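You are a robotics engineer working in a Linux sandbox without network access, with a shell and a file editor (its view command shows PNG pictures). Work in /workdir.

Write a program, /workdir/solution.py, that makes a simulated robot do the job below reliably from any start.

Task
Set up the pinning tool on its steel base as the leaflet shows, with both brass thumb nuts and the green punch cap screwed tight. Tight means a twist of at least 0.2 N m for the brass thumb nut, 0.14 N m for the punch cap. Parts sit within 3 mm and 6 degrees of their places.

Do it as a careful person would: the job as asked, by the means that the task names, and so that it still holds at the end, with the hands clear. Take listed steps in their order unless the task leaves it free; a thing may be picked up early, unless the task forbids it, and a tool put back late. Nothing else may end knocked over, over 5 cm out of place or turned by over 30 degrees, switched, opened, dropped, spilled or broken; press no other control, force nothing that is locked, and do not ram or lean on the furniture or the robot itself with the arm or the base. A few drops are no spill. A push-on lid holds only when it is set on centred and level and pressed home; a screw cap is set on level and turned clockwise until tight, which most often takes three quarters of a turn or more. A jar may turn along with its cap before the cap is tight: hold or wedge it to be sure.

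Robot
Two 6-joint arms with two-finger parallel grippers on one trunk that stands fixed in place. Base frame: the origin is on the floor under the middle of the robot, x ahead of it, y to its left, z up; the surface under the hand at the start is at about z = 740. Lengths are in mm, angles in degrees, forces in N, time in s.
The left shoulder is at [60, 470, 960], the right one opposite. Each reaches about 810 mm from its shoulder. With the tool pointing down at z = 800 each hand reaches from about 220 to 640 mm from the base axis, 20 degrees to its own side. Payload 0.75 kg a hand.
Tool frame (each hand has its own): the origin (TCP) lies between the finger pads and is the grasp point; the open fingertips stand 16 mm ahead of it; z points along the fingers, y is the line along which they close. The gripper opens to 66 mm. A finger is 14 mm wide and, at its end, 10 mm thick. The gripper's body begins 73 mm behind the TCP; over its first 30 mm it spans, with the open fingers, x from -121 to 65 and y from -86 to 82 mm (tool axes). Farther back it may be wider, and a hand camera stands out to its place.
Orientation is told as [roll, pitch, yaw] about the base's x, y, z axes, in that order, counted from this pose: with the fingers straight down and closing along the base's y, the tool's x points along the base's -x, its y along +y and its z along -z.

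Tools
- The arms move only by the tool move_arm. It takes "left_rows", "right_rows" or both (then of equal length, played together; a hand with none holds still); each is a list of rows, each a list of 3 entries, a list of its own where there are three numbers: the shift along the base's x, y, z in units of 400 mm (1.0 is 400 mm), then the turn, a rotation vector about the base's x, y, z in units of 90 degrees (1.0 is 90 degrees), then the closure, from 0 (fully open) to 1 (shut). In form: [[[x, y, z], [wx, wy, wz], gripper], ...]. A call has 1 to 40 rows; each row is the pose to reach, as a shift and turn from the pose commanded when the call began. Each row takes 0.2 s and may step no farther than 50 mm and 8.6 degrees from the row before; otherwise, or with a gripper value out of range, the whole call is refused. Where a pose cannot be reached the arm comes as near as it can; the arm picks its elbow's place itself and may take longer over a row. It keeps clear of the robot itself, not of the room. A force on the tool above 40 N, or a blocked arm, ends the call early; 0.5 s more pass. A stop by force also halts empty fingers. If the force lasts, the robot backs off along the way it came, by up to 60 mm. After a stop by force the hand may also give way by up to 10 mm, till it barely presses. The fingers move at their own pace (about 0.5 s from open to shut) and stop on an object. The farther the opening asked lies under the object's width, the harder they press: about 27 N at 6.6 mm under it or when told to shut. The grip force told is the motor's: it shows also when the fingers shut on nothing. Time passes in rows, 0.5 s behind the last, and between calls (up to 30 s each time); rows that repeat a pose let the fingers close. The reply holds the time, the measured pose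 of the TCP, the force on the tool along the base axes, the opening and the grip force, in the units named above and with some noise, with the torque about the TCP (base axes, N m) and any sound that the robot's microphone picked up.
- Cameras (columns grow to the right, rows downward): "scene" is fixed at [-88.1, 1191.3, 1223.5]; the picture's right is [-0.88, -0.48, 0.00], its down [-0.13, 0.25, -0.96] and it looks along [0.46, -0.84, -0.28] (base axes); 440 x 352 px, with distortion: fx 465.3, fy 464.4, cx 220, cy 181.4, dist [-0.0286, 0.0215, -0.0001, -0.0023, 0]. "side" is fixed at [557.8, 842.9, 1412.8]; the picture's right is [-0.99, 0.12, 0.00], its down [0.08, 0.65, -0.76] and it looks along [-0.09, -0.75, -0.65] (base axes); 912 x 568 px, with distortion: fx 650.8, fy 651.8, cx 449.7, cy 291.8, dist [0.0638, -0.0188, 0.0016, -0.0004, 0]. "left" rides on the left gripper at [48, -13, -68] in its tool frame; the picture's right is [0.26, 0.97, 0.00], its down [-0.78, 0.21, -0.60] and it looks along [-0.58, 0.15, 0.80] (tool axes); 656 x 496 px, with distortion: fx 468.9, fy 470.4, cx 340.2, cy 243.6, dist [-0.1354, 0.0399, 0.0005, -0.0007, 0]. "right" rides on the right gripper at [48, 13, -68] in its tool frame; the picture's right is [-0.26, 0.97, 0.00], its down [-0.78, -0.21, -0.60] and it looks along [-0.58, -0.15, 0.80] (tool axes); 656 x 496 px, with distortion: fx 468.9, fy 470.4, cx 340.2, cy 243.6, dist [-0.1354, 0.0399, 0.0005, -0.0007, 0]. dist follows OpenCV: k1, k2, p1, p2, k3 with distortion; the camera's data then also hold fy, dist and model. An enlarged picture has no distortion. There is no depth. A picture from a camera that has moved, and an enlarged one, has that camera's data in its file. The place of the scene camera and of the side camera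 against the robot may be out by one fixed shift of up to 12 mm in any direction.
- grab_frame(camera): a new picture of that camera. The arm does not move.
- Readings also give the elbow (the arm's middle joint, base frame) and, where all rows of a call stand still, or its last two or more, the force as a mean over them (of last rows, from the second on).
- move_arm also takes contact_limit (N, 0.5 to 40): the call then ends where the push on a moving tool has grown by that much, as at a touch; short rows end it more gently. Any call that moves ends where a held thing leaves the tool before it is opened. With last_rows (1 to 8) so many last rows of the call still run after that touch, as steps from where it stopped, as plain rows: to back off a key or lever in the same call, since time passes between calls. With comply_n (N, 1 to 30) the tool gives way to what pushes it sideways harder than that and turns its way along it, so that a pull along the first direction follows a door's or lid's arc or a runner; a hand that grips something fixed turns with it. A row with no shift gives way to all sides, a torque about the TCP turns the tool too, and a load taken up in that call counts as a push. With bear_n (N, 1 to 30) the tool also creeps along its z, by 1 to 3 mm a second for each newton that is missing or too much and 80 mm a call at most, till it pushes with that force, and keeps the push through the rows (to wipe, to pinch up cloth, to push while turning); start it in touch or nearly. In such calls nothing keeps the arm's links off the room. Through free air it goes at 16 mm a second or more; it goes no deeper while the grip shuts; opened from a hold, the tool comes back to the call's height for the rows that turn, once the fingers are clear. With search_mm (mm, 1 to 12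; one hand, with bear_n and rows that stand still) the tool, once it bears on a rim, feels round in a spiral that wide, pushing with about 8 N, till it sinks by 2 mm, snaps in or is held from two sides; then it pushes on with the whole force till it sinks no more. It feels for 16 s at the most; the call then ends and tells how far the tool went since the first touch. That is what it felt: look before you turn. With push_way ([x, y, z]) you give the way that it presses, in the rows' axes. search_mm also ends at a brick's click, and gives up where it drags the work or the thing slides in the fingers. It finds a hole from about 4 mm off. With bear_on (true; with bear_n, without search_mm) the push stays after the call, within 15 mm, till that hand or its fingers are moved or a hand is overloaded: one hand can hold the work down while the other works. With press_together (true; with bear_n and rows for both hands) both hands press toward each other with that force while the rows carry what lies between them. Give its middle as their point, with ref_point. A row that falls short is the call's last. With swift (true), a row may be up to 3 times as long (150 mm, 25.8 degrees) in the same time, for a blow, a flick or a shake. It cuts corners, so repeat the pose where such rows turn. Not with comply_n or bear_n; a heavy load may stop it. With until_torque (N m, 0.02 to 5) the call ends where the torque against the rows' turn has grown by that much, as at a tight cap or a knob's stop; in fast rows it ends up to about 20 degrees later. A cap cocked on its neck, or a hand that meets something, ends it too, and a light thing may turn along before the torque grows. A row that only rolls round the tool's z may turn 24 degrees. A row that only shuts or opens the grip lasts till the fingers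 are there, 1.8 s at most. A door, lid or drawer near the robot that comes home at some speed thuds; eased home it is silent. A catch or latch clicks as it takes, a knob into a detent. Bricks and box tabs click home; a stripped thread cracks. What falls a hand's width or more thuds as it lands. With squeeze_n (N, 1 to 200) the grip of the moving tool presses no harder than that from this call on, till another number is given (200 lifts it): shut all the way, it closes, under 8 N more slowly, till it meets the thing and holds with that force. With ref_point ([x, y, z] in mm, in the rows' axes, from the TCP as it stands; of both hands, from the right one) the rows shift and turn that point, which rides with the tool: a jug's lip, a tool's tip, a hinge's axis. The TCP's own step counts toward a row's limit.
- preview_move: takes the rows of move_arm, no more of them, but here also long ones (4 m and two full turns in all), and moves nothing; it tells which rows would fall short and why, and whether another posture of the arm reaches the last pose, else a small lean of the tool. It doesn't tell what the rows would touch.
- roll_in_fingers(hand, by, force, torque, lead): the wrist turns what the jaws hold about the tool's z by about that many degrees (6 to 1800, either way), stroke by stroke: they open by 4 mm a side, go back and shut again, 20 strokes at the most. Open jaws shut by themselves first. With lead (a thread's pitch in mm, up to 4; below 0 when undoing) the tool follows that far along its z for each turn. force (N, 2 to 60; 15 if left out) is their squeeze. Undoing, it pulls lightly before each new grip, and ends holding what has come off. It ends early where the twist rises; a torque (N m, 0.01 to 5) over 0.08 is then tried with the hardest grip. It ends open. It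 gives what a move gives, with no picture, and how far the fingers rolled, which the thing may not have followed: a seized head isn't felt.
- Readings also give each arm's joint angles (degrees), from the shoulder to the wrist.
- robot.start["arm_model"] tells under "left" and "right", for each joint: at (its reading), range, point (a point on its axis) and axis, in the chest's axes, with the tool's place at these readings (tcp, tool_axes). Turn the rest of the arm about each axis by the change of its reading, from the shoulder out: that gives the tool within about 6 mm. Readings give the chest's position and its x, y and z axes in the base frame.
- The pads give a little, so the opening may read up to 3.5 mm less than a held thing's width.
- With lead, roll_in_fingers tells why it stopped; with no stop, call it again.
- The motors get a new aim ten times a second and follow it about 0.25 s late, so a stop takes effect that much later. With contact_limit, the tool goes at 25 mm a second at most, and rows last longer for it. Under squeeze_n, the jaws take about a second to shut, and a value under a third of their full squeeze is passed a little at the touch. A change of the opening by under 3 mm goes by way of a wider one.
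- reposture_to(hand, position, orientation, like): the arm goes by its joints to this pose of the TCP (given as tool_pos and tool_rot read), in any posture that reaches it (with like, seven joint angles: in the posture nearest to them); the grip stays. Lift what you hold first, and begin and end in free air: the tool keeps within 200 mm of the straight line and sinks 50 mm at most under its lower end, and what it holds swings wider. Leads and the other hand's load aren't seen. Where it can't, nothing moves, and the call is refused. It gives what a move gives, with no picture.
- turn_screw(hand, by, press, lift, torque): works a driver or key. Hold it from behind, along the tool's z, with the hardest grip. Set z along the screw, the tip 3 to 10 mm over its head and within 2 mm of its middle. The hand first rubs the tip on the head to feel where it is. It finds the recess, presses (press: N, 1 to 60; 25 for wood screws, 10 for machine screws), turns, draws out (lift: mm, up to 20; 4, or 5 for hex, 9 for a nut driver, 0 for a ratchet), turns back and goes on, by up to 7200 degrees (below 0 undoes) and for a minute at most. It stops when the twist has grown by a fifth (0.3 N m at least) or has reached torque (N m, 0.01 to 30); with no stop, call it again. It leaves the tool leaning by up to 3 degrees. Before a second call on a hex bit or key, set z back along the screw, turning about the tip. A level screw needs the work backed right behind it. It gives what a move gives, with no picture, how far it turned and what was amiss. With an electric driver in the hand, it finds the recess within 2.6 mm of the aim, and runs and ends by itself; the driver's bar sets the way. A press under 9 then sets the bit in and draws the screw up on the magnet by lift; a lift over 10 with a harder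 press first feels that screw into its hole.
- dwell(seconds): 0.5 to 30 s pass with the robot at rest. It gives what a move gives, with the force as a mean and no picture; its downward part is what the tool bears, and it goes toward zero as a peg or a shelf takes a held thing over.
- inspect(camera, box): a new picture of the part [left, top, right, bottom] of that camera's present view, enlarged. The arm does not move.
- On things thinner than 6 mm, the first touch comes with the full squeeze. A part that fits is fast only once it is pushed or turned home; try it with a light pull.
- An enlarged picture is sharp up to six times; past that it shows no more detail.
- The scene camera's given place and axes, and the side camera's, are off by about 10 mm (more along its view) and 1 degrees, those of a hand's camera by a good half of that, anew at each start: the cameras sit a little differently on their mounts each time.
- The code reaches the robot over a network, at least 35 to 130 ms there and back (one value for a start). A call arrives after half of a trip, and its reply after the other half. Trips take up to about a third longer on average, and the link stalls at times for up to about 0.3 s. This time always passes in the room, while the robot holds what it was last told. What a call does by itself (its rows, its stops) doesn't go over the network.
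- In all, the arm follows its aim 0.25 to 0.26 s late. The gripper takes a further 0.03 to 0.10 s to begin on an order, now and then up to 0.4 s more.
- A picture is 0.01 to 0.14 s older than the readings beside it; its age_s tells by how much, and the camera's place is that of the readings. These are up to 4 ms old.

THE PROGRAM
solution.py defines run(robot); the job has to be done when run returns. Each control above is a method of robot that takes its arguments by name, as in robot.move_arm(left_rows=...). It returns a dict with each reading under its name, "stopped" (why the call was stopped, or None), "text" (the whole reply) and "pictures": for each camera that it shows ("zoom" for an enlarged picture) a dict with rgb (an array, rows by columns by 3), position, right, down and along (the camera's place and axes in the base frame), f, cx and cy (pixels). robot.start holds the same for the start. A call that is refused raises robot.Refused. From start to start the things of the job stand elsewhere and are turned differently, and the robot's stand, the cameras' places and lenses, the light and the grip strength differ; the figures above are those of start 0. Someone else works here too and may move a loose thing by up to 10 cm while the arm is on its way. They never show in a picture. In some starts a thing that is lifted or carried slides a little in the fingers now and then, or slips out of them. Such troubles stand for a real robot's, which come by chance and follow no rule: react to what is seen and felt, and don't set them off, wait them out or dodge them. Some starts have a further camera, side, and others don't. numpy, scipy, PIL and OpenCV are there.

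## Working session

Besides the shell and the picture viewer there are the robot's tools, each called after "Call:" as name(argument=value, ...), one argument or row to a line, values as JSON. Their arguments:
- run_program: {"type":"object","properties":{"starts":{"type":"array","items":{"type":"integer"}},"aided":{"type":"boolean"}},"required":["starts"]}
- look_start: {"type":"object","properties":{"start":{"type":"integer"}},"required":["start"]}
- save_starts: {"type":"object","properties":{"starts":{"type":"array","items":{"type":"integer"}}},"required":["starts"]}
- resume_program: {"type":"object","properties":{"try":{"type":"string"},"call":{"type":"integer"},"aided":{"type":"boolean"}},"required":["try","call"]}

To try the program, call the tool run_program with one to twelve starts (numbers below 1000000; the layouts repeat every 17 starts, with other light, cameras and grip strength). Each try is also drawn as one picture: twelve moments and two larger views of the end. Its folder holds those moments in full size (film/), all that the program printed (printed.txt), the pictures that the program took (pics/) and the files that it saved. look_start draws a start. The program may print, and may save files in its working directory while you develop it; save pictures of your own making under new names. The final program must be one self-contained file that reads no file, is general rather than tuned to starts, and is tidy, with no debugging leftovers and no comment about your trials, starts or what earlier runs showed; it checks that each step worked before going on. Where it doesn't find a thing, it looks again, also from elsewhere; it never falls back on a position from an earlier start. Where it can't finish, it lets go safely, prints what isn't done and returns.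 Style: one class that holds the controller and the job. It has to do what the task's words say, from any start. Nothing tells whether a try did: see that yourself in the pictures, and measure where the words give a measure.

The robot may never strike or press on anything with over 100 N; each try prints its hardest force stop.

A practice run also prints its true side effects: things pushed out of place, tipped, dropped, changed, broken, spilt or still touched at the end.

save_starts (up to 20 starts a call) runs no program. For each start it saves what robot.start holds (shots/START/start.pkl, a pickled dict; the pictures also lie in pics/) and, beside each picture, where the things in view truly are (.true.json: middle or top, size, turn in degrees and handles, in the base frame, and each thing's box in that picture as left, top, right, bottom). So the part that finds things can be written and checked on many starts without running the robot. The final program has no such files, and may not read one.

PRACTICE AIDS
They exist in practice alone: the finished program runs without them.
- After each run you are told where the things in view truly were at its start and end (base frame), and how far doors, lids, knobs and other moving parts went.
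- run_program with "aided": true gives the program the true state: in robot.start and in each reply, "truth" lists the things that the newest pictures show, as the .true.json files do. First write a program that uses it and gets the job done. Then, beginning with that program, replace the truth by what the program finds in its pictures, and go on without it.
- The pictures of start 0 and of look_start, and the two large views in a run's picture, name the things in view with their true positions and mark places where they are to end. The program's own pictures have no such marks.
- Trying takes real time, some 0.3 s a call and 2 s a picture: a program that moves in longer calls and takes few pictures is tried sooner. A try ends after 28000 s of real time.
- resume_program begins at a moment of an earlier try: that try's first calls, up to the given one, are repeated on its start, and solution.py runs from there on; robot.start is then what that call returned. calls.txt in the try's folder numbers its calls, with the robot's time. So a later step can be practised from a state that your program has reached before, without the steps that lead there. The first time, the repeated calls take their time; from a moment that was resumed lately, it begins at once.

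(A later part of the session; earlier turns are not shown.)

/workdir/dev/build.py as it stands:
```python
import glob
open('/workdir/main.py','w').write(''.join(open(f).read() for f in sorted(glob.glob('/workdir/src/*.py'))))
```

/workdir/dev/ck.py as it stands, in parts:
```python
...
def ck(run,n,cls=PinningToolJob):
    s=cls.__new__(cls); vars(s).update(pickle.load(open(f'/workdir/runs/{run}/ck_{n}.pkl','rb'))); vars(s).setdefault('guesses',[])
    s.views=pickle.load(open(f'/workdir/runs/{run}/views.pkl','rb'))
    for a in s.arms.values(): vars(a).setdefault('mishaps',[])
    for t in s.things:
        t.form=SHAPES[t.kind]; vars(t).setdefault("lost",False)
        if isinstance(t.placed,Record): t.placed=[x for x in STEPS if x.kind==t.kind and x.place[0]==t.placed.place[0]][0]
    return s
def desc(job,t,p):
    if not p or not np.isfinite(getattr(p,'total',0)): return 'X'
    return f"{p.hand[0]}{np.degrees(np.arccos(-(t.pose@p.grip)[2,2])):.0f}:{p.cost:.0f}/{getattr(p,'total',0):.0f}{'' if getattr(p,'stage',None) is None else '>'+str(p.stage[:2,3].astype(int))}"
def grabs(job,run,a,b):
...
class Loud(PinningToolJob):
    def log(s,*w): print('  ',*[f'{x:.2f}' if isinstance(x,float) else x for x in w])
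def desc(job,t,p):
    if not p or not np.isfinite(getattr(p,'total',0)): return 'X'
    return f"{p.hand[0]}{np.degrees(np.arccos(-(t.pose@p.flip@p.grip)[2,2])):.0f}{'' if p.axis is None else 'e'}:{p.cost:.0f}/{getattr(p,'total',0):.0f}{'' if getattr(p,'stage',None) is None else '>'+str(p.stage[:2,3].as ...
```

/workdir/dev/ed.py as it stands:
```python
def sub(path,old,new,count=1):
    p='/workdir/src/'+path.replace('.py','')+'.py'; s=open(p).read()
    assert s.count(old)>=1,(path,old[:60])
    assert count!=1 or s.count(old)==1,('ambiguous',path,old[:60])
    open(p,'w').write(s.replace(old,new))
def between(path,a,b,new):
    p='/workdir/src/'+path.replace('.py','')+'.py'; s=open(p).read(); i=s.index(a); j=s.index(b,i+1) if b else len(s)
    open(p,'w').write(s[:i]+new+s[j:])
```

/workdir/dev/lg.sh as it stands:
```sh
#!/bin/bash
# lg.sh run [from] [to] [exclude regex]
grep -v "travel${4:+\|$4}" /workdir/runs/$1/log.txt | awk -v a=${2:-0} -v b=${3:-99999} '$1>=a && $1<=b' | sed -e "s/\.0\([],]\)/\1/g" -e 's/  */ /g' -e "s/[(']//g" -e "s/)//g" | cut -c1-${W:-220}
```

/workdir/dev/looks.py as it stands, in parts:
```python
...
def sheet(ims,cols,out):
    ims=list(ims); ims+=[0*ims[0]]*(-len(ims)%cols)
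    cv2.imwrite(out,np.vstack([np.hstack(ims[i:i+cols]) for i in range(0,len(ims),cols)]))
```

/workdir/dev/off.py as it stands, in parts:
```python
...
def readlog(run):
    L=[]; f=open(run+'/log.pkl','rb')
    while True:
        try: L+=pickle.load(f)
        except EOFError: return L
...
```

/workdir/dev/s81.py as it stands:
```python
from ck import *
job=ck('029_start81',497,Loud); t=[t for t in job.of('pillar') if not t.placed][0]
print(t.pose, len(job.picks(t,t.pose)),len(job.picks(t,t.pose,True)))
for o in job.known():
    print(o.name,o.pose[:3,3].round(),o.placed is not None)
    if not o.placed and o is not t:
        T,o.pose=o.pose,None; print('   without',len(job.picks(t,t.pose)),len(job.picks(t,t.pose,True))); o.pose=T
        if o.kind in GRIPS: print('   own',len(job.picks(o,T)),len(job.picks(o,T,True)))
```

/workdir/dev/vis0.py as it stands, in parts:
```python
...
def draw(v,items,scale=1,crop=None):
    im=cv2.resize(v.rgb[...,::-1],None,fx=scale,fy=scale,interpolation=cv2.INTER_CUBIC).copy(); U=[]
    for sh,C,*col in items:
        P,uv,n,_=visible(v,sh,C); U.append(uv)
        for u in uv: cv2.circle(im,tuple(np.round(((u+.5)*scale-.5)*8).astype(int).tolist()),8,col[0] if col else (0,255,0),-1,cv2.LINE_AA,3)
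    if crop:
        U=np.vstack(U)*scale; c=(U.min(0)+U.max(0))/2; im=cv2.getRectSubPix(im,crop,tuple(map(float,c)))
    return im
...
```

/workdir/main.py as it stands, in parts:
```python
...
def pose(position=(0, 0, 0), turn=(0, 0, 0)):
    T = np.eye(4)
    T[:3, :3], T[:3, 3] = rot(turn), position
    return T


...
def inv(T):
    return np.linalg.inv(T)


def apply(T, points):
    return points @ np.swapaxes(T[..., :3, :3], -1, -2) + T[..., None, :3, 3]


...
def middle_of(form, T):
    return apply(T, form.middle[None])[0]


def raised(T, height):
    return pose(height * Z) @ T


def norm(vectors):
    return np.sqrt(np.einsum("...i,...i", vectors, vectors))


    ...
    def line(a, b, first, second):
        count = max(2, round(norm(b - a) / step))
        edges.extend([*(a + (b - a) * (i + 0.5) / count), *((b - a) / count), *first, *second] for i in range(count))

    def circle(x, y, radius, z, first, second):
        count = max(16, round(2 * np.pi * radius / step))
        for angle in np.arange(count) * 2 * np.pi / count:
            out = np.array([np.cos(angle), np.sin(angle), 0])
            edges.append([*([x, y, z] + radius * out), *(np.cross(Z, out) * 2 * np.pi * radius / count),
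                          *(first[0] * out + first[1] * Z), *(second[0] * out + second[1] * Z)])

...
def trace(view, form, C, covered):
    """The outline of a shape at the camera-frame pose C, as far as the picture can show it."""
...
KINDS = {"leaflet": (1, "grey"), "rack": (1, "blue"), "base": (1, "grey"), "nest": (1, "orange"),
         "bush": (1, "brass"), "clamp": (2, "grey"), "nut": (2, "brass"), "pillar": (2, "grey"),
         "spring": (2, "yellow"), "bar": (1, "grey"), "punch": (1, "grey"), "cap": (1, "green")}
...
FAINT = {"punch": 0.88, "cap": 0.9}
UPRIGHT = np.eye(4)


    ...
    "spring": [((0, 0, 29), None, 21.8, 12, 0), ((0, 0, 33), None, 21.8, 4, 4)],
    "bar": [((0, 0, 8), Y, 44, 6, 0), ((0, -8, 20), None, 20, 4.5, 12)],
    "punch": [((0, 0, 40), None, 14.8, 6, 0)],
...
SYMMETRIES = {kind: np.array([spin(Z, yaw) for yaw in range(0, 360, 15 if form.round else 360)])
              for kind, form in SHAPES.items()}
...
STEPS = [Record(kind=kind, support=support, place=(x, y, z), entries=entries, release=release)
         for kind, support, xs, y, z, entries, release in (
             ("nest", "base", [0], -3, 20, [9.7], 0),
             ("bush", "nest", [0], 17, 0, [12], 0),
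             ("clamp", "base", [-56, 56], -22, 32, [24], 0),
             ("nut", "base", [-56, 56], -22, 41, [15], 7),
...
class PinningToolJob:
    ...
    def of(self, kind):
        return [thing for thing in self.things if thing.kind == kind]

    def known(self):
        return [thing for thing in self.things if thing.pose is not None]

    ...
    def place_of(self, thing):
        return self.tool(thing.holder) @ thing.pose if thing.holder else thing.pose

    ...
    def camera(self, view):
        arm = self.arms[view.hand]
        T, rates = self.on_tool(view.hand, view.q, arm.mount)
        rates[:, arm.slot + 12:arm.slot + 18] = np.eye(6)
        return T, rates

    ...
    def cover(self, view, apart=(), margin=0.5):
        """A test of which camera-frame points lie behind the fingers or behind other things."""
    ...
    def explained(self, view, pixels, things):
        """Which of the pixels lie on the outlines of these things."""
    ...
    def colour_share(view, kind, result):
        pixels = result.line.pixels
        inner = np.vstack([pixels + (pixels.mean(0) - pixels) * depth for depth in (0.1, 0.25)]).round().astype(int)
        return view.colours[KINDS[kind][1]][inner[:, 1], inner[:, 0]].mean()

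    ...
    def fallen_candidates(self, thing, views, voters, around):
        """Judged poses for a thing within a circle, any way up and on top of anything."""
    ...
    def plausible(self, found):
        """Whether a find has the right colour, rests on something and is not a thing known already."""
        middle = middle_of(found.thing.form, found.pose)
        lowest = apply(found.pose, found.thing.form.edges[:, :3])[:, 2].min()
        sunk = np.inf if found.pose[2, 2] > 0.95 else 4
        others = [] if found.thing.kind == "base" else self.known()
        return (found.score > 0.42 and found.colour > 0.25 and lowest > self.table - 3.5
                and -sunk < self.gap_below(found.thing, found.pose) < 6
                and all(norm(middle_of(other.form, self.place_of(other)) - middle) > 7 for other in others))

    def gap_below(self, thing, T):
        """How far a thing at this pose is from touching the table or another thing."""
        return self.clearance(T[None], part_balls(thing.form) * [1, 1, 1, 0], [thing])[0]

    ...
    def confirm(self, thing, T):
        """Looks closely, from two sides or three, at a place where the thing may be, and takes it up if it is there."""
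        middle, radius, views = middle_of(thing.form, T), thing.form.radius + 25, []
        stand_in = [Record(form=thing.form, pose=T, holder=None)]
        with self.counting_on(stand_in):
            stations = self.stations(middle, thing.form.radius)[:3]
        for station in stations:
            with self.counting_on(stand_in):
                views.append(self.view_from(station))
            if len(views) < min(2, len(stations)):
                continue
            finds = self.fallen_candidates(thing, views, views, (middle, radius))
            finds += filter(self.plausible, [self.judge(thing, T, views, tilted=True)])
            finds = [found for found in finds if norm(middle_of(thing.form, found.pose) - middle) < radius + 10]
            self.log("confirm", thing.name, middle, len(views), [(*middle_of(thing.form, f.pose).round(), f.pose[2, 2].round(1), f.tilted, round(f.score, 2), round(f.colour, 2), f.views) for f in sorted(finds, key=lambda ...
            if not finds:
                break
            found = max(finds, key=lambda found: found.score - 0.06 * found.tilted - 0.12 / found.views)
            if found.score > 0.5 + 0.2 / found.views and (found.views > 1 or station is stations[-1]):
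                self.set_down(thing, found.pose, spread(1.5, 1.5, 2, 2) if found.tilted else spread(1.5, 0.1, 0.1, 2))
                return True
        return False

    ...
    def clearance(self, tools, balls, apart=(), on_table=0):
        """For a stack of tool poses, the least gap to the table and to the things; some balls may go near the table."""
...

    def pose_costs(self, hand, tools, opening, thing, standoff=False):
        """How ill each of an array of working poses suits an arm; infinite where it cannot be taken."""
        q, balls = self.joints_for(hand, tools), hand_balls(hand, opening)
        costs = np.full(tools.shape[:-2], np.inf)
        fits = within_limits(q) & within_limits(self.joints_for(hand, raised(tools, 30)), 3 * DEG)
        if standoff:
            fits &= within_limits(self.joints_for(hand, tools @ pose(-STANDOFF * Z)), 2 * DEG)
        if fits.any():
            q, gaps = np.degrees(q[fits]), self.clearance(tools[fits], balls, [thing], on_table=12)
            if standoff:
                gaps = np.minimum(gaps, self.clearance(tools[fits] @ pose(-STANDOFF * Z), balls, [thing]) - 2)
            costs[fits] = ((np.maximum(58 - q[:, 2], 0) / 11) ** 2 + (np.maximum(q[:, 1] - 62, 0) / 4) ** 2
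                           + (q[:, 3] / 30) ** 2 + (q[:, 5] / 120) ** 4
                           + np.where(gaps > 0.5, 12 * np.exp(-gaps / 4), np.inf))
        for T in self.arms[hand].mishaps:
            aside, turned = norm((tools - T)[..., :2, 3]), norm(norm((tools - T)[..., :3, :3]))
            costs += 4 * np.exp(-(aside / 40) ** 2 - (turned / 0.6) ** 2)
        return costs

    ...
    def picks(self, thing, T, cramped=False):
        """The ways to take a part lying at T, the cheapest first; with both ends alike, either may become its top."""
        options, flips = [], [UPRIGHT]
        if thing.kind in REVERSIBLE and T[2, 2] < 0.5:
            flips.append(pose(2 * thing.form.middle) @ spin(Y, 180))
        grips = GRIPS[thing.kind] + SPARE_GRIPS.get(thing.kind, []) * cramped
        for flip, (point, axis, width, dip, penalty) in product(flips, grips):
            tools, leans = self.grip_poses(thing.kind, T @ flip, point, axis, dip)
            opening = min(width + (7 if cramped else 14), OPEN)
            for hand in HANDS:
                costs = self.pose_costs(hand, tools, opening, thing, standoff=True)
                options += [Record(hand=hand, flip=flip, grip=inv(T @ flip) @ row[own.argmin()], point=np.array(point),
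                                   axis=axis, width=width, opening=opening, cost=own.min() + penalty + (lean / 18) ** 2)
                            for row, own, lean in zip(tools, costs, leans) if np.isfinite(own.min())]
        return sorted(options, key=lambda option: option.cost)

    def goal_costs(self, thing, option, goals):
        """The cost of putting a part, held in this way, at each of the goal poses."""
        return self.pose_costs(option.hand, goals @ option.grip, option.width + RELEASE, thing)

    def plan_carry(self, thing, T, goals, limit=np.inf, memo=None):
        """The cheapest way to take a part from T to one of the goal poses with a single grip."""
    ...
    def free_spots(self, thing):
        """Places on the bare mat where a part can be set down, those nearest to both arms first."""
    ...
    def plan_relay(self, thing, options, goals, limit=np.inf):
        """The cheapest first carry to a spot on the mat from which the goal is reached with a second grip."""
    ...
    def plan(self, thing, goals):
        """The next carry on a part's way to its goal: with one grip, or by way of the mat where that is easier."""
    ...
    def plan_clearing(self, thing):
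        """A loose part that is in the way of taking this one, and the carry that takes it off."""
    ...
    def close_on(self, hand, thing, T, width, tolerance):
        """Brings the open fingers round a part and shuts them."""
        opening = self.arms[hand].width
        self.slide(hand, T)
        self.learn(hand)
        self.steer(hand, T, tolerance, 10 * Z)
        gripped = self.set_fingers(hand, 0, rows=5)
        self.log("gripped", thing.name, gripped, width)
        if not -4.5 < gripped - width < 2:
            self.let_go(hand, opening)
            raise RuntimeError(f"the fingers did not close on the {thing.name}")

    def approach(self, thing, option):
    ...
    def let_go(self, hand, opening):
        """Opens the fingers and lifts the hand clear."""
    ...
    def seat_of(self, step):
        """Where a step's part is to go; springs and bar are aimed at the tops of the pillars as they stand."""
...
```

View /tmp/m.png

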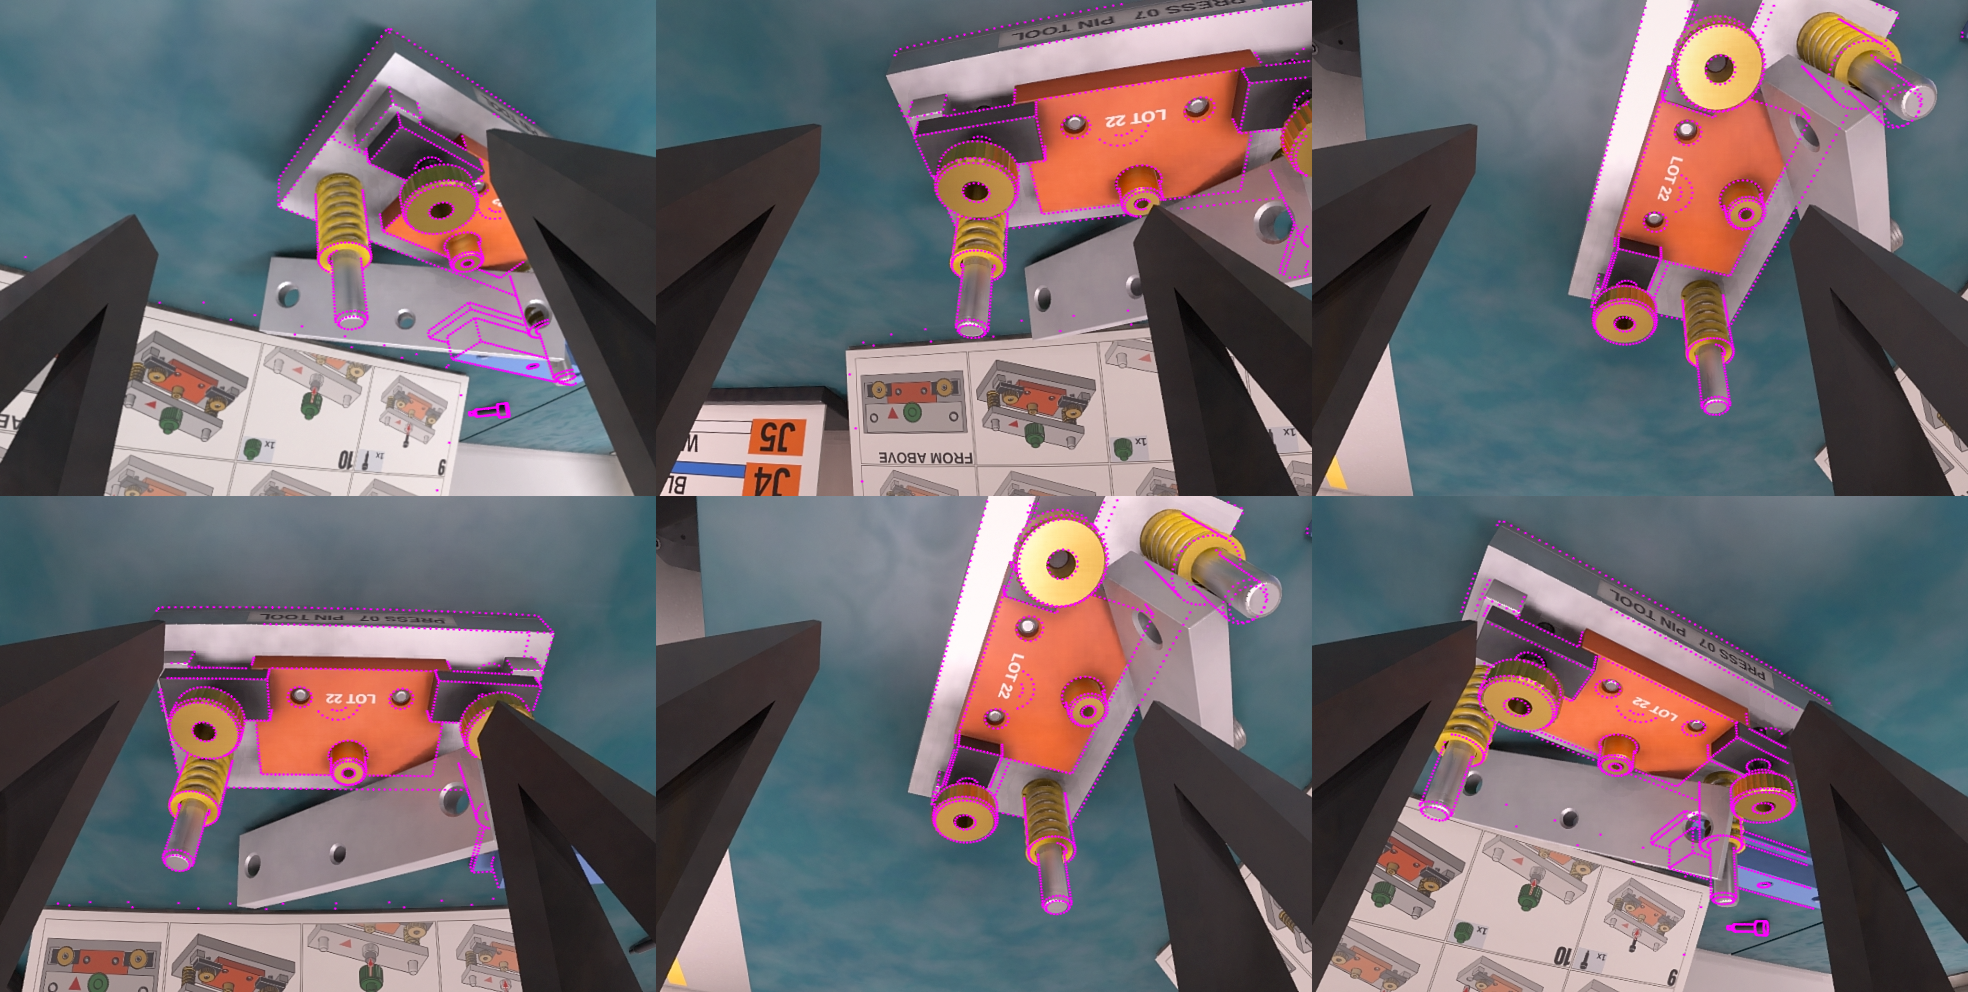

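```bash
cd /workdir; for f in runs/02*/log.txt; do awk -v f=${f:5:11} '/gripped bar/{g=$4; n=$1} n && $1<=n+25 && /TROUBLE|doubt bar/{print f, "   ",g, $0} /gripped bar 2[0-2]/{print f,"boss",$0}' $f | cut -c1-150; done; grep -c "gripped bar" runs/02*/log.txt | awk -F: '{s+=$2} END{print s}'; grep "plan bar" runs/029_start75/log.txt runs/027*/log.txt | cut -c1-120; cd dev; cat > s75b.py <<'E'
from ck import *
job=ck('029_start75',635,Loud); t=job.of('bar')[0]; step=[s for s in STEPS if s.kind=='bar'][0]
goals=raised(job.seat_of(step),0)@SYMMETRIES['bar']
o=job.plan_carry(t,t.pose,goals); print(desc(job,t,o),o.width)
r=job.plan_relay(t,job.picks(t,t.pose),goals); print(desc(job,t,r),getattr(r,'width',0), len(job.free_spots(t)))
for o in job.picks(t,t.pose)[:400]:
    c=job.goal_costs(t,o,goals).min()
    if np.isfinite(c) and o.width==44: print(desc(job,t,o),c)
E
python3 s75b.py
```

```text
020_start0/ boss 537 gripped bar 20.50 20
020_start0/     20.50 555 TROUBLE the punch is out of reach
020_start0/     20.50 556 TROUBLE the punch is out of reach
020_start0/     20.50 556 TROUBLE the punch is out of reach
020_start0/     20.50 556 TROUBLE the punch is out of reach
020_start0/     20.50 556 TROUBLE the punch is out of reach
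020_start0/     20.50 556 TROUBLE the punch is out of reach
020_start6/     43.90 478 doubt bar 0.70 0.78 [-0.44 -0.12  0.24 -0.24  0.99  0.49]
021_start12     43.60 589 doubt bar 0.34 0.63 [ 1.44  0.49 -3.25  0.91  0.91  0.28]
022_start11     43.80 565 TROUBLE the right arm was stopped: fake drop
022_start4/     43.80 601 TROUBLE the left arm was stopped: fake drop
022_start4/     43.70 626 doubt bar 0.12 0.64 [ 0.42  0.24 -6.54  0.29 -1.22  0.03]
022_start4/     43.70 644 TROUBLE the left arm was stopped: fake drop
024_start3/     43.50 599 TROUBLE the right arm was stopped: fake drop
025_start17 boss 651 gripped bar 20.80 20
025_start17     20.80 673 doubt bar 0.26 0.61 [ 1.76 -0.81 -0.03 -2.34 -3.45 -5.11]
025_start17     20.80 673 doubt bar 0.61 0.72 [ 2.23 -1.12 -0.04 -2.96 -4.2  -5.87]
025_start20     43.50 675 TROUBLE no clear way for the left hand
025_start24 boss 594 gripped bar 21.10 20
025_start25 boss 484 gripped bar 20.40 20
025_start28     43.90 581 doubt bar 0.06 0.60 [-1.26 -0.09 11.92 -0.78 -5.72 -0.07]
027_start34 boss 551 gripped bar 21.00 20
027_start34     21.00 554 doubt bar 0.62 0.77 [ 1.63 -1.98 -1.44 -5.   -2.72 -5.15]
027_start34     21.00 559 doubt bar 0.21 0.75 [-0.36  0.53  0.38  1.85  1.56 -0.41]
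027_start35 boss 559 gripped bar 20.90 20
027_start37     43.80 546 TROUBLE the right arm was stopped: stopped in row 18 (right hand): the held thing left the tool; the commanded pose is now t
027_start46     43.80 629 TROUBLE the bar is not seen in the fingers 
027_start49     44.00 495 doubt bar 0.63 0.72 [-0.27 -0.16  0.21 -0.46  0.11  0.18]
029_start70     43.80 544 TROUBLE fake letdown 
029_start71     43.80 570 TROUBLE the right arm was stopped: fake drop 
029_start74     44.00 486 TROUBLE the left arm was stopped: fake drop 
029_start75 boss 650 gripped bar 21.00 20
029_start75     21.00 652 TROUBLE the right arm was stopped: stopped in row 27 (right hand): the held thing left the tool; the commanded pose is now t
029_start75     21.00 663 TROUBLE the bar is out of reach 
029_start76     43.70 513 TROUBLE the right arm was stopped: fake drop 
029_start77     43.70 561 TROUBLE fake back 
029_start78     43.60 568 TROUBLE fake back 
029_start79     43.90 585 TROUBLE the right arm was stopped: fake drop 
029_start80     44.00 859 TROUBLE the right arm was stopped: fake drop 
70
runs/029_start75/log.txt:635 plan bar right 24.30 False [ 47.5   61.58  54.63 -47.93  67.91 103.48]
runs/029_start75/log.txt:945 plan bar right 17.14 True [ -0.1   60.44  48.46   0.54  71.77 -91.49]
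runs/027_start34/log.txt:540 plan bar right 18.96 False [35.33 57.13 61.81  2.16 18.61 -0.87]
runs/027_start35/log.txt:526 plan bar right 23.26 True [ 28.31  62.97  46.26  21.36  61.27 -71.9 ]
runs/027_start35/log.txt:547 plan bar left 19.63 False [-62.7   63.83  45.89   6.17  37.98 -20.09]
runs/027_start37/log.txt:534 plan bar right 0.88 True [34.88 42.96 84.15 -0.25 50.74 20.13]
runs/027_start37/log.txt:557 plan bar right 8.27 False [ 47.51  57.89  60.17  -7.59  90.67 -11.89]
runs/027_start39/log.txt:503 plan bar right 2.23 False [27.97 59.16 52.67  0.18 48.44  8.  ]
runs/027_start40/log.txt:479 plan bar left 6.25 False [ -40.51   62.33   51.41  -26.77   44.53 -125.02]
runs/027_start43/log.txt:546 plan bar right 18.39 True [ 42.76  62.63  46.15 -14.42  57.46  49.06]
runs/027_start43/log.txt:567 plan bar left 14.23 False [-61.38  66.52  47.47   1.71  22.53  -3.87]
runs/027_start44/log.txt:546 plan bar right 8.63 True [ 34.64  62.79  48.36  26.74  55.06 117.38]
runs/027_start44/log.txt:567 plan bar right 3.50 False [ 26.79  29.62 116.28   6.49  12.69  -8.02]
runs/027_start45/log.txt:507 plan bar right 2.09 True [23.69 55.47 57.82  3.49 65.61 16.38]
runs/027_start45/log.txt:524 plan bar left 2.06 False [ -58.81   60.67   48.49   -6.41   67.06 -121.66]
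runs/027_start46/log.txt:591 plan bar right 3.64 True [ 40.58  62.29  47.33  22.38  52.02 -49.63]
runs/027_start46/log.txt:618 plan bar left 0.19 False [-55.05  44.66  81.17  -0.64  55.7   63.8 ]
runs/027_start46/log.txt:641 plan bar left 4.03 False [-39.56  40.68  78.06   7.22  96.99 -38.92]
runs/027_start47/log.txt:518 plan bar right 3.19 False [ 36.88  55.79  59.03 -12.01  74.22 122.37]
runs/027_start49/log.txt:480 plan bar right 0.32 False [22.46 42.71 85.11 -6.54 41.41 26.79]
runs/027_start50/log.txt:475 plan bar left 11.01 False [-65.71  56.83  58.42   6.66  84.45  12.07]
r44:21/24 20
r8e:1/25>[ 460 -300]t0 44 13
```

```bash
cd /workdir/dev; cat > e41.py <<'E'
from ed import *
sub('d_job','((0, -8, 20), None, 20, 4.5, 12)]','((0, -8, 20), None, 20, 4.5, 35)]')
sub('d_job','''UPRIGHT = np.eye(4)
''','''# Polished parts mirror the mat, and show only this share of their own colour.
MIRRORING = {"pillar": 0.4}
UPRIGHT = np.eye(4)
''')
sub('e_find','''        return view.colours[KINDS[kind][1]][inner[:, 1], inner[:, 0]].mean()''','''        return view.colours[KINDS[kind][1]][inner[:, 1], inner[:, 0]].mean() / MIRRORING.get(kind, 1)''')
between('e_find','''        middle = middle_of(found.thing.form, found.pose)
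        lowest =''','''    def gap_below''','''        form, middle = found.thing.form, middle_of(found.thing.form, found.pose)
        lowest = apply(found.pose, form.edges[:, :3])[:, 2].min()
        sunk = np.inf if (form.round or found.thing.kind == "base") and found.pose[2, 2] > 0.95 else 4
        alike = [other for other in self.known() if 0.6 < other.form.radius / form.radius < 1.6]
        return (found.score > 0.42 and found.colour > 0.25 and lowest > self.table - 3.5
                and -sunk < self.gap_below(found.thing, found.pose) < 6
                and all(norm(middle_of(other.form, self.place_of(other)) - middle) > 7 for other in alike))

    def borrowed(self, found, views):
        """The share of a find's outline that runs along the outlines of known things."""
        lines = [trace(view, found.thing.form, inv(self.camera(view)[0]) @ found.pose, self.cover(view))
                 for view in views]
        shared = [self.explained(view, line.pixels, self.known()) for view, line in zip(views, lines)]
        return np.average(np.concatenate(shared), weights=np.concatenate([line.lengths for line in lines]))

''')
E
python3 e41.py; python3 build.py; cat > bor.py <<'E'
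from ck import *
import re
for run in sorted(glob.glob('/workdir/runs/02[59]_start*')):
    r=os.path.basename(run); log=open(run+'/log.txt').read().split('\n')
    for i,l in enumerate(log):
        m=re.match(r'(\d+) SEARCH (\w+(?: \d)?) \(array',l)
        if not m: continue
        n=int(m[1])
        try: job=ck(r,n,Loud)
        except Exception as e: continue
        t=[t for t in job.things if t.name==m[2]][0]
        if t.pose is None: continue
        V=grabs(job,r,n-8,n)[-2:]; T,t.pose=t.pose,None
        tr=eval(log[i+1].split('TRUTH ')[1]); mid=middle_of(t.form,T)
        d=min([norm(mid-x[1]) for x in tr] or [999])
        f=Record(thing=t,pose=T,score=1,colour=1)
        b=job.borrowed(f,V); ok=job.plausible(f)
        if b>.12 or d>15 or not ok: print(r,n,t.name,mid.round(),T[2,2].round(2),'err',round(d),'borrowed',round(b,2),ok,flush=True)
        else: print('.',end='')
E
python3 bor.py
```

```text
.......................029_start72 392 pillar 1 [486. 374. 782.] 1.0 err 2 borrowed 0.2 True
029_start72 452 pillar 2 [363.  46. 778.] -0.0 err 93 borrowed 0.54 True
...............029_start75 663 bar [492.  78. 757.] 1.0 err 87 borrowed 0.76 False
029_start75 945 bar [ 635. -472.  749.] 1.0 err 561 borrowed 0.0 True
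..........................................................
```

```bash
cd /workdir/dev; cat > e42.py <<'E'
from ed import *
sub('e_find','''            if not finds:
                break
            found = max(finds, key=lambda found: found.score - 0.06 * found.tilted - 0.12 / found.views)
''','''            finds.sort(key=lambda found: 0.06 * found.tilted + 0.12 / found.views - found.score)
            found = next((found for found in finds if self.borrowed(found, views) < 0.4), None)
            if not found:
                break
''')
sub('f_move','def pose_costs(self, hand, tools, opening, thing, standoff=False):','def pose_costs(self, hand, tools, opening, thing, standoff=False, leeway=0):')
sub('f_move','self.clearance(tools[fits], balls, [thing], on_table=12)\n','self.clearance(tools[fits], balls, [thing], on_table=12) + leeway\n')
sub('f_move','costs = self.pose_costs(hand, tools, opening, thing, standoff=True)','costs = self.pose_costs(hand, tools, opening, thing, standoff=True, leeway=3.5 * cramped)')
sub('h_work','''            self.let_go(hand, opening)
            raise RuntimeError(f"the fingers did not''','''            self.let_go(hand, opening)
            thing.doubted = True
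            raise RuntimeError(f"the fingers did not''')
E
grep -n "def pose_costs" ../src/*.py; sed -i "s/sub('f_move'/sub('g_plan'/" e42.py; python3 e42.py; python3 build.py; python3 s81.py | head -5; cat > s73.py <<'E'
from ck import *
job=ck('029_start73',47,Loud); t=job.of('nest')[0]; t.pose=t.holder=None
for a in job.arms.values(): a.held=None
V=grabs(job,'029_start73',54,66); print([v.n for v in V])
for k in (2,3):
    g=job.fallen_candidates(t,V[:k],V[:k],(np.array([460,34,740.]),125))
    print([(middle_of(t.form,f.pose).round(),round(f.score,2),round(job.borrowed(f,V[:k]),2)) for f in g])
E
python3 s73.py; grep -H "out of reach" ../runs/02[4-6]*/log.txt | awk -F'[/:]' '!s[$3]++{print $3,$5}'
```

```text
../src/g_plan.py:4:    def pose_costs(self, hand, tools, opening, thing, standoff=False):
[[ -0.     1.     0.01 489.29]
 [  0.     0.01  -1.   208.14]
 [ -1.     0.    -0.   744.69]
 [  0.     0.     0.     1.  ]] 0 86
leaflet [588.  48. 739.] False
[55, 58, 60, 63, 65]
[(array([423.,  36., 766.]), np.float64(0.84), np.float64(0.07)), (array([422.,  36., 767.]), np.float64(0.55), np.float64(0.0)), (array([423.,  35., 767.]), np.float64(0.82), np.float64(0.06)), (array([422.,  35., 767.]), np.float64(0.53), np.float64(0.01)), (array([422.,  35., 766.]), np.float64(0.54), np.float64(0.0))]
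[(array([423.,  36., 766.]), np.float64(0.84), np.float64(0.09)), (array([422.,  36., 767.]), np.float64(0.47), np.float64(0.02)), (array([423.,  36., 766.]), np.float64(0.84), np.float64(0.09)), (array([422.,  35., 766.]), np.float64(0.45), np.float64(0.02)), (array([423.,  35., 767.]), np.float64(0.82), np.float64(0.07))]
024_start0 352 TROUBLE the nut 2 is out of reach
024_start1 453 TROUBLE the pillar 1 is out of reach
024_start14 126 TROUBLE the nest is out of reach
024_start3 661 TROUBLE the punch is out of reach
024_start7 702 TROUBLE the pillar 1 is out of reach
```

```bash
cd /workdir/dev; cat > oor.py <<'E'
from ck import *
for r,n,name in [('024_start0',352,'nut 2'),('024_start1',453,'pillar 1'),('024_start14',126,'nest'),('024_start3',661,'punch'),('024_start7',702,'pillar 1'),('029_start81',497,'pillar 2')]:
    job=ck(r,n,Loud); job.troubles=(); job.planned=[]
    for a in job.arms.values(): a.mishaps=[]
    t=[t for t in job.things if t.name==name][0]
    step=[s for s in STEPS if s.kind==t.kind and not any(o.placed is s for o in job.things)][0]
    goals=raised(job.seat_of(step),step.release)@SYMMETRIES[t.kind]
    t0=time.time(); o=job.plan(t,goals)
    b=job.of('base')[0]
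    print(r,name,middle_of(t.form,t.pose).round(),t.pose[:3,2].round(2),'in base',apply(inv(b.pose),middle_of(t.form,t.pose)[None]).round(),len(job.picks(t,t.pose)),len(job.picks(t,t.pose,True)),desc(job,t,o),getattr(o,'width',None),getattr(o,'opening',None),round(time.time()-t0,1))
E
python3 oor.py
```

```text
024_start0 nut 2 [698. 340. 748.] [ 0.  0. -1.] in base [[-244.  225.    7.]] 2 6 l20:6/7>[420 -40]t180 27.6 41.6 1.8
024_start1 pillar 1 [419. 215. 745.] [-0.89 -0.45 -0.  ] in base [[-84.  -6.   6.]] 0 0 X None None 2.0
024_start14 nest [598.  -7. 746.] [-0. -0.  1.] in base [[-97.  78.   6.]] 0 0 X None None 0.8
024_start3 punch [307. 123. 745.] [-0.03  0.99  0.13] in base [[ 99. -32.   6.]] 0 18 l16:9/11>[241 -70]t82 14.8 21.8 10.3
024_start7 pillar 1 [546. 197. 743.] [ 0.88  0.48 -0.  ] in base [[-115.   26.    6.]] 0 0 X None None 2.5
029_start81 pillar 2 [490. 166. 745.] [ 0.01 -1.   -0.  ] in base [[-141.   71.    6.]] 0 86 l4:9/9>[257   0]t90 12 19 9.8
```

```bash
cd /workdir/dev; cat > oor2.py <<'E'
from ck import *
from looks import sheet
ims=[]
for r,n in [('024_start1',453),('024_start14',126),('024_start7',702)]:
    job=ck(r,n,Loud); V=grabs(job,r,n-6,n)
    ims.append(draw(job,V[-1],None,1))
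    im=np.full((496,656,3),255,np.uint8)
    for t in job.known():
        for p in apply(t.pose,t.form.edges[:,:3]):
            if p[2]<840: cv2.circle(im,(int(328-p[1]*.8+60),int(700-p[0]*.8)),1,(0,0,0) if t.placed or t.kind in('base','rack','leaflet') else (0,0,255),-1)
    ims.append(im)
sheet(ims[::2]+ims[1::2],3,'/tmp/m.png')
E
python3 oor2.py && echo ok
```

```text
Traceback (most recent call last):
  File "/workdir/dev/oor2.py", line 5, in <module>
    job=ck(r,n,Loud); V=grabs(job,r,n-6,n)
                        ~~~~~^^^^^^^^^^^^^
  File "/workdir/dev/ck.py", line 23, in grabs
    rgb=cv2.imread(fs[k])[...,::-1].copy(); v=job.make_view(c,dict(p,rgb=rgb)); v.rgb=rgb; v.n=d['n']; V.append(v)
                   ~~^^^
IndexError: list index out of range
```

```bash
cd /workdir/dev; df -h /workdir | tail -1; ls ../runs/024_start1/pics | wc -l; cat > oor2.py <<'E'
from ck import *
from looks import sheet
ims=[]
for r,n in [('024_start1',453),('024_start14',126),('024_start7',702)]:
    job=ck(r,n,Loud)
    im=np.full((600,656,3),255,np.uint8)
    for t in job.known():
        for p in apply(t.pose,t.form.edges[:,:3]):
            if p[2]<840: cv2.circle(im,(int(328-p[1]*1.2+140),int(900-p[0]*1.2)),1,(0,0,0) if t.placed or t.kind in('base','rack','leaflet') else (0,0,255),-1)
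    ims.append(im)
sheet(ims,3,'/tmp/m.png')
E
python3 oor2.py && echo ok; grep "^453 TRUTH" ../runs/024_start1/log.txt | tail -1 | grep -o "('pillar[^)]*)";  grep "^702 TRUTH" ../runs/024_start7/log.txt | tail -1 | grep -o "('pillar[^)]*)"
```

```text
/dev/vda        252G  5.4G   76G   7% /
0
ok
('pillar', [550.0, 418.0, 767.0], -95.0, 122, [738.0, 796.0])
('pillar', [443.0, 215.0, 787.0], 0.0, 0, [745.0, 830.0])
('pillar', [541.0, 197.0, 746.0], -61.0, 90, [738.0, 754.0])
('pillar', [535.0, 150.0, 787.0], 169.0, 0, [745.0, 830.0])ls: cannot access '../runs/024_start1/pics': No such file or directory
```

View /tmp/m.png

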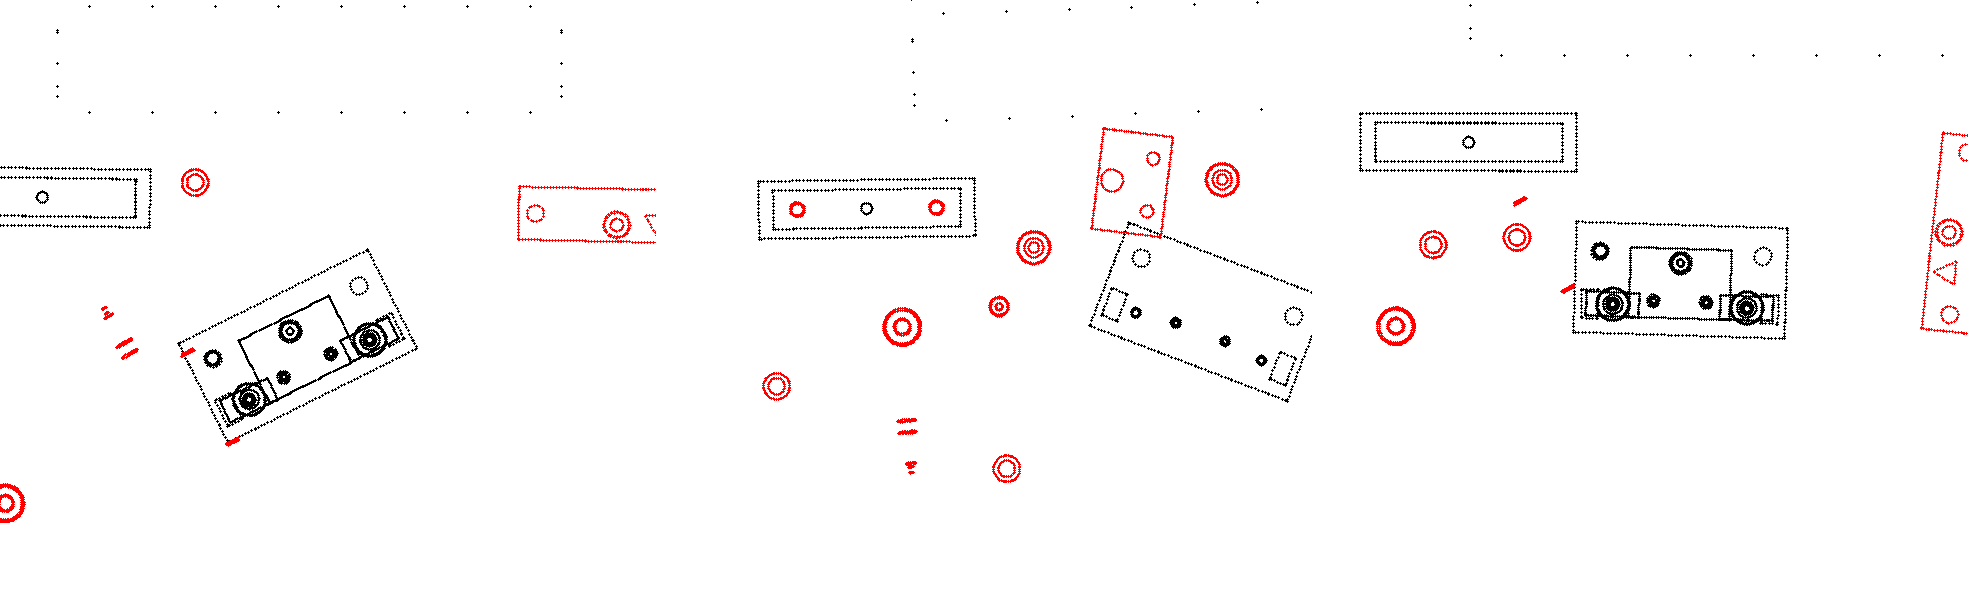

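```bash
cd /workdir/dev; cat > oor3.py <<'E'
from ck import *
job=ck('024_start7',702,Loud); job.planned=[]
for a in job.arms.values(): a.mishaps=[]
t=job.of('pillar')[0]
print(t.pose.round(2),job.table)
for o in job.known():
    if not o.placed and o is not t:
        T,o.pose=o.pose,None; n=len(job.picks(t,t.pose,True)); o.pose=T
        if n: print(o.name,n)
try:
    o,p=job.plan_clearing(t); print(o.name,desc(job,o,p))
except Exception as e: print(e)
E
python3 oor3.py
```

```text
[[ -0.    -0.48   0.88 508.58]
 [ -0.     0.88   0.48 176.17]
 [ -1.    -0.    -0.   743.52]
 [  0.     0.     0.     1.  ]] 737.5389805847404
spring 2 67
spring 2 l8:1/1>[400   0]t0
```

```bash
cd /workdir; W=200 dev/lg.sh 029_start74 585 771 "steer\|CHECKP\|TRUTH\|align" | sed 's/rack: [0-9.]*, //; s/base: [0-9.]*, //; s/nest: [0-9.]*, //;s/clamp [12]: [0-9.]*, //g; s/nut [12]: [0-9.]*, //g' | cut -c1-170 | awk '!/lower/ || ++n%3==0' | head -90
```

```text
585 gripped cap 30.40 31.60
586 CHAOS cap 0.14
587 stopped fake drop
587 TROUBLE the left arm was stopped: fake drop 
594 guesses [460.0, 344.0, 758.0, 1.0, 0.9, 2, 460.0, 344.0, 758.0, 1.0, 0.9, 2, 460.0, 344.0, 758.0, 1.0, 0.89, 2, 460.0, 344.0, 758.0, 1.0, 0.89, 2]
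598 confirm cap [459.61 343.65 758.42] 2 [460.0, 344.0, 759.0, 1.0, True, 0.87, 1.0, 2, 460.0, 344.0, 759.0, 1.0, True, 0.87, 1.0, 2, 460.0, 344.0, 759.0, 1.0, True, 0.87
598 SEARCH cap array[460., 344., 758.], array[-0., 0., 1.]
598 plan cap left 1.35 False [-17.59 33.17 103.49 1.23 44.22 -53.56]
600 look {cap: 0.89}
604 look {cap: 0.77}
606 gripped cap 29.80 31.60
609 look {bar: 0.77, punch: 0.8, cap: 0.79}
612 look {bar: 0.78, cap: 0.8}
616 seat [397.6 177.84 814.54] part [ 0.28 0.1 21.11 0.19 -0.26 -0.35]
618 seat [397.6 177.84 814.54] part [ 0.32 0.3 13.84 -0.05 -0.09 -0.33]
619 lower 0 6.57 [ 1.15 -0.33] [1, -1.4, 2]
622 lower 6 6.27 [ 1.28 -0.36] [-1.9, 1.9, 15]
624 look {bar: 0.81, cap: 0.79}
628 look {bar: 0.81, cap: 0.8}
628 seat [397.48 178.32 814.61] part [-0.71 -0.14 24.47 0.1 -0.08 0.02]
631 seat [397.48 178.32 814.61] part [-0.13 -0.31 11.95 0.14 -0.05 0.39]
632 lower 0 6.37 [ 0.91 -1.08] [-0.8, 1, 8.3]
636 look {bar: 0.8, cap: 0.77}
639 look {bar: 0.82, cap: 0.78}
641 seat [397.35 176.61 814.66] part [-0.47 -0.2 23.93 0.08 -0.12 -0.29]
642 lower 0 4.73 [-0.58 1.4 ] [-1, 0.1, 0.4]
645 seat [397.35 176.61 814.66] part [-0.87 0.58 13.74 0.05 0.09 -0.06]
647 lower 0 6.48 [ 0.67 -0.59] [-0.8, 1.6, 6.8]
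651 look {bar: 0.81, cap: 0.79}
654 look {bar: 0.81, cap: 0.77}
655 seat [398.98 178.95 814.63] part [-0.05 -0.12 24.4 -0.22 -0.34 0.11]
656 lower 0 6.70 [-0.02 0.23] [0.9, -0.6, 0.3]
659 lower 0 0.91 [ 0.52 -0.06] [0, -0.5, 0]
659 seat [398.98 178.95 814.63] part [ 0.34 -0. 14.91 -0.2 -0.35 0.14]
662 lower 3 6.21 [0.41 0.65] [-3.2, 2.7, 15.1]
665 doubt cap 0.73 0.82 [-0.09 -0.05 0.16 -0.11 0.33 0.01]
665 look {bar: 0.8, punch: 0.84, cap: 0.82}
668 look {bar: 0.8, cap: 0.8}
669 seat [396.04 179.02 814.72] part [-0.63 -0.35 24.42 -0.08 -0.21 -0.1 ]
671 lower 0 1.13 [0.24 1.01] [0.4, 0.5, 0.3]
676 seat [396.04 179.02 814.72] part [ 1.25 0.05 13.77 -0.31 -0.41 -0.26]
678 lower 0 6.67 [1.17 0.21] [-1, 1.2, 9.9]
682 look {bar: 0.81, cap: 0.79}
685 look {bar: 0.81, cap: 0.79}
689 seat [399.53 176.68 814.71] part [-0.26 0.74 20.29 0.09 -0.23 0.31]
690 lower 0 4.93 [ 2.02 -0.83] [0.2, -0.9, 0.6]
692 seat [399.53 176.68 814.71] part [ 0.28 0.67 13.8 0.1 -0.24 0.23]
694 lower 0 6.21 [ 0.87 -0. ] [-0.7, 1.5, 11.2]
698 look {bar: 0.8, cap: 0.77}
701 look {bar: 0.79, cap: 0.79}
701 seat [397.47 180.62 814.74] part [-0.12 0.2 24.96 -0.32 -0.4 0.31]
702 lower 0 6.19 [-0.67 1.03] [-0.1, -0.3, 1]
705 lower 0 1.10 [0.64 0.11] [0.3, -0.1, 0.7]
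705 seat [397.47 180.62 814.74] part [ 0.47 0.19 15.11 -0.34 -0.33 0.35]
708 lower 3 6.21 [ 0.85 -0. ] [-1, 0.6, 10.5]
711 look {bar: 0.8, punch: 0.77, cap: 0.78}
714 look {bar: 0.82, cap: 0.8}
716 seat [394.96 176.91 814.69] part [-0.37 0.68 22.01 0.1 -0.17 0.18]
718 lower 0 2.13 [0.29 0.31] [-2.3, 2.2, -0.1]
723 seat [394.96 176.91 814.69] part [-0.63 0.1 11.11 0.22 0.02 0.21]
724 lower 0 6.93 [ 0.15 -0.05] [-3.8, 2.7, 11.8]
727 TROUBLE the cap does not go in 
730 look {bar: 0.82, punch: 0.76, cap: 0.79}
732 look {cap: 0.73}
734 lower 0 10.92 [ 0.95 -1.59] [0.4, -1.1, 0.9]
737 lower 0 2.12 [1.32 0.01] [0.4, -1, 5.5]
740 plan cap left 1.16 False [-62.57 52.92 63.6 0.28 68.29 -13.98]
742 look {cap: 0.85}
744 look {cap: 0.81}
746 gripped cap 30.10 31.60
749 look {bar: 0.88, cap: 0.79}
752 look {pillar 2: 0.71, bar: 0.93, cap: 0.78}
753 seat [397.02 178.36 814.22] part [ 0.8 -0.12 25.18 -0.07 0.03 0.17]
756 lower 0 1.60 [0.55 0.34] [0.6, -0.9, 0.8]
757 seat [397.02 178.36 814.22] part [-0.48 -0.12 15.4 -0.07 0.04 0.3 ]
759 lower 0 2.60 [0.92 0.68] [-1, 0, 1.7]
762 lower 6 2.50 [1.19 0.63] [-3.1, 1.8, 14.2]
765 lower 6 3.00 [1.13 0.72] [-0.4, 1.2, 11.1]
767 seated cap [-0.46 -7.17 21.01]
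770 look {pillar 2: 0.75, bar: 0.85, cap: 0.78}
770 placed cap True 0.51 6.32 0.63
```

```bash
cd /workdir/dev; cat > s77.py <<'E'
from off import *
L=readlog('/workdir/runs/029_start77'); last=None
for d in L:
    for t in d.get('truth',[]):
        if t['name']=='yellow plug':
            k=(tuple(t['centre']),t['yaw'])
            if k!=last: print(d['n'],k); last=k
            seen=d['n']
for d in L:
    c=d.get('ctl')
    if c:
        p=np.array(d[c['hand']+'_tool_pos'])
        if norm(p[:2]-[355,-309])<110 and p[2]<800: print(d['n'],p,c['held'],d[c['hand']+'_width'])
E
python3 s77.py | head -60
```

```text
0 ((355.0, -309.0, 746.0), 0.0)
173 ((356.0, -307.0, 750.0), -52.0)
174 ((356.0, -306.0, 750.0), -54.0)
175 ((361.0, -305.0, 750.0), -120.0)
176 ((361.0, -305.0, 750.0), -121.0)
178 ((363.0, -302.0, 753.0), -122.0)
179 ((357.0, -309.0, 746.0), 15.0)
146 [ 415.4 -236.2  799.8] None 34.0
148 [ 396.6 -240.8  770.5] None 34.0
150 [ 391.3 -241.6  760.8] None 34.0
151 [ 391.4 -241.5  760.8] None 34.2
152 [ 391.4 -241.4  760.8] None 34.3
153 [ 391.4 -241.4  760.8] None 34.4
154 [ 391.4 -241.3  760.8] None 34.4
155 [ 392.  -243.5  760.1] None 19.6
156 [ 389.5 -243.6  779.4] clamp 1 19.6
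171 [ 362.5 -261.3  771.8] None 33.6
173 [ 356.3 -261.   761.9] None 33.7
174 [ 356.3 -260.8  761.7] None 33.7
175 [ 359.2 -259.6  760.7] None 34.0
176 [ 358.7 -258.6  760.1] None 33.3
177 [ 358.7 -258.6  760.1] None 33.4
178 [ 360.2 -263.3  759.6] None 19.4
179 [ 354.4 -262.6  779.8] clamp 1 19.4
```

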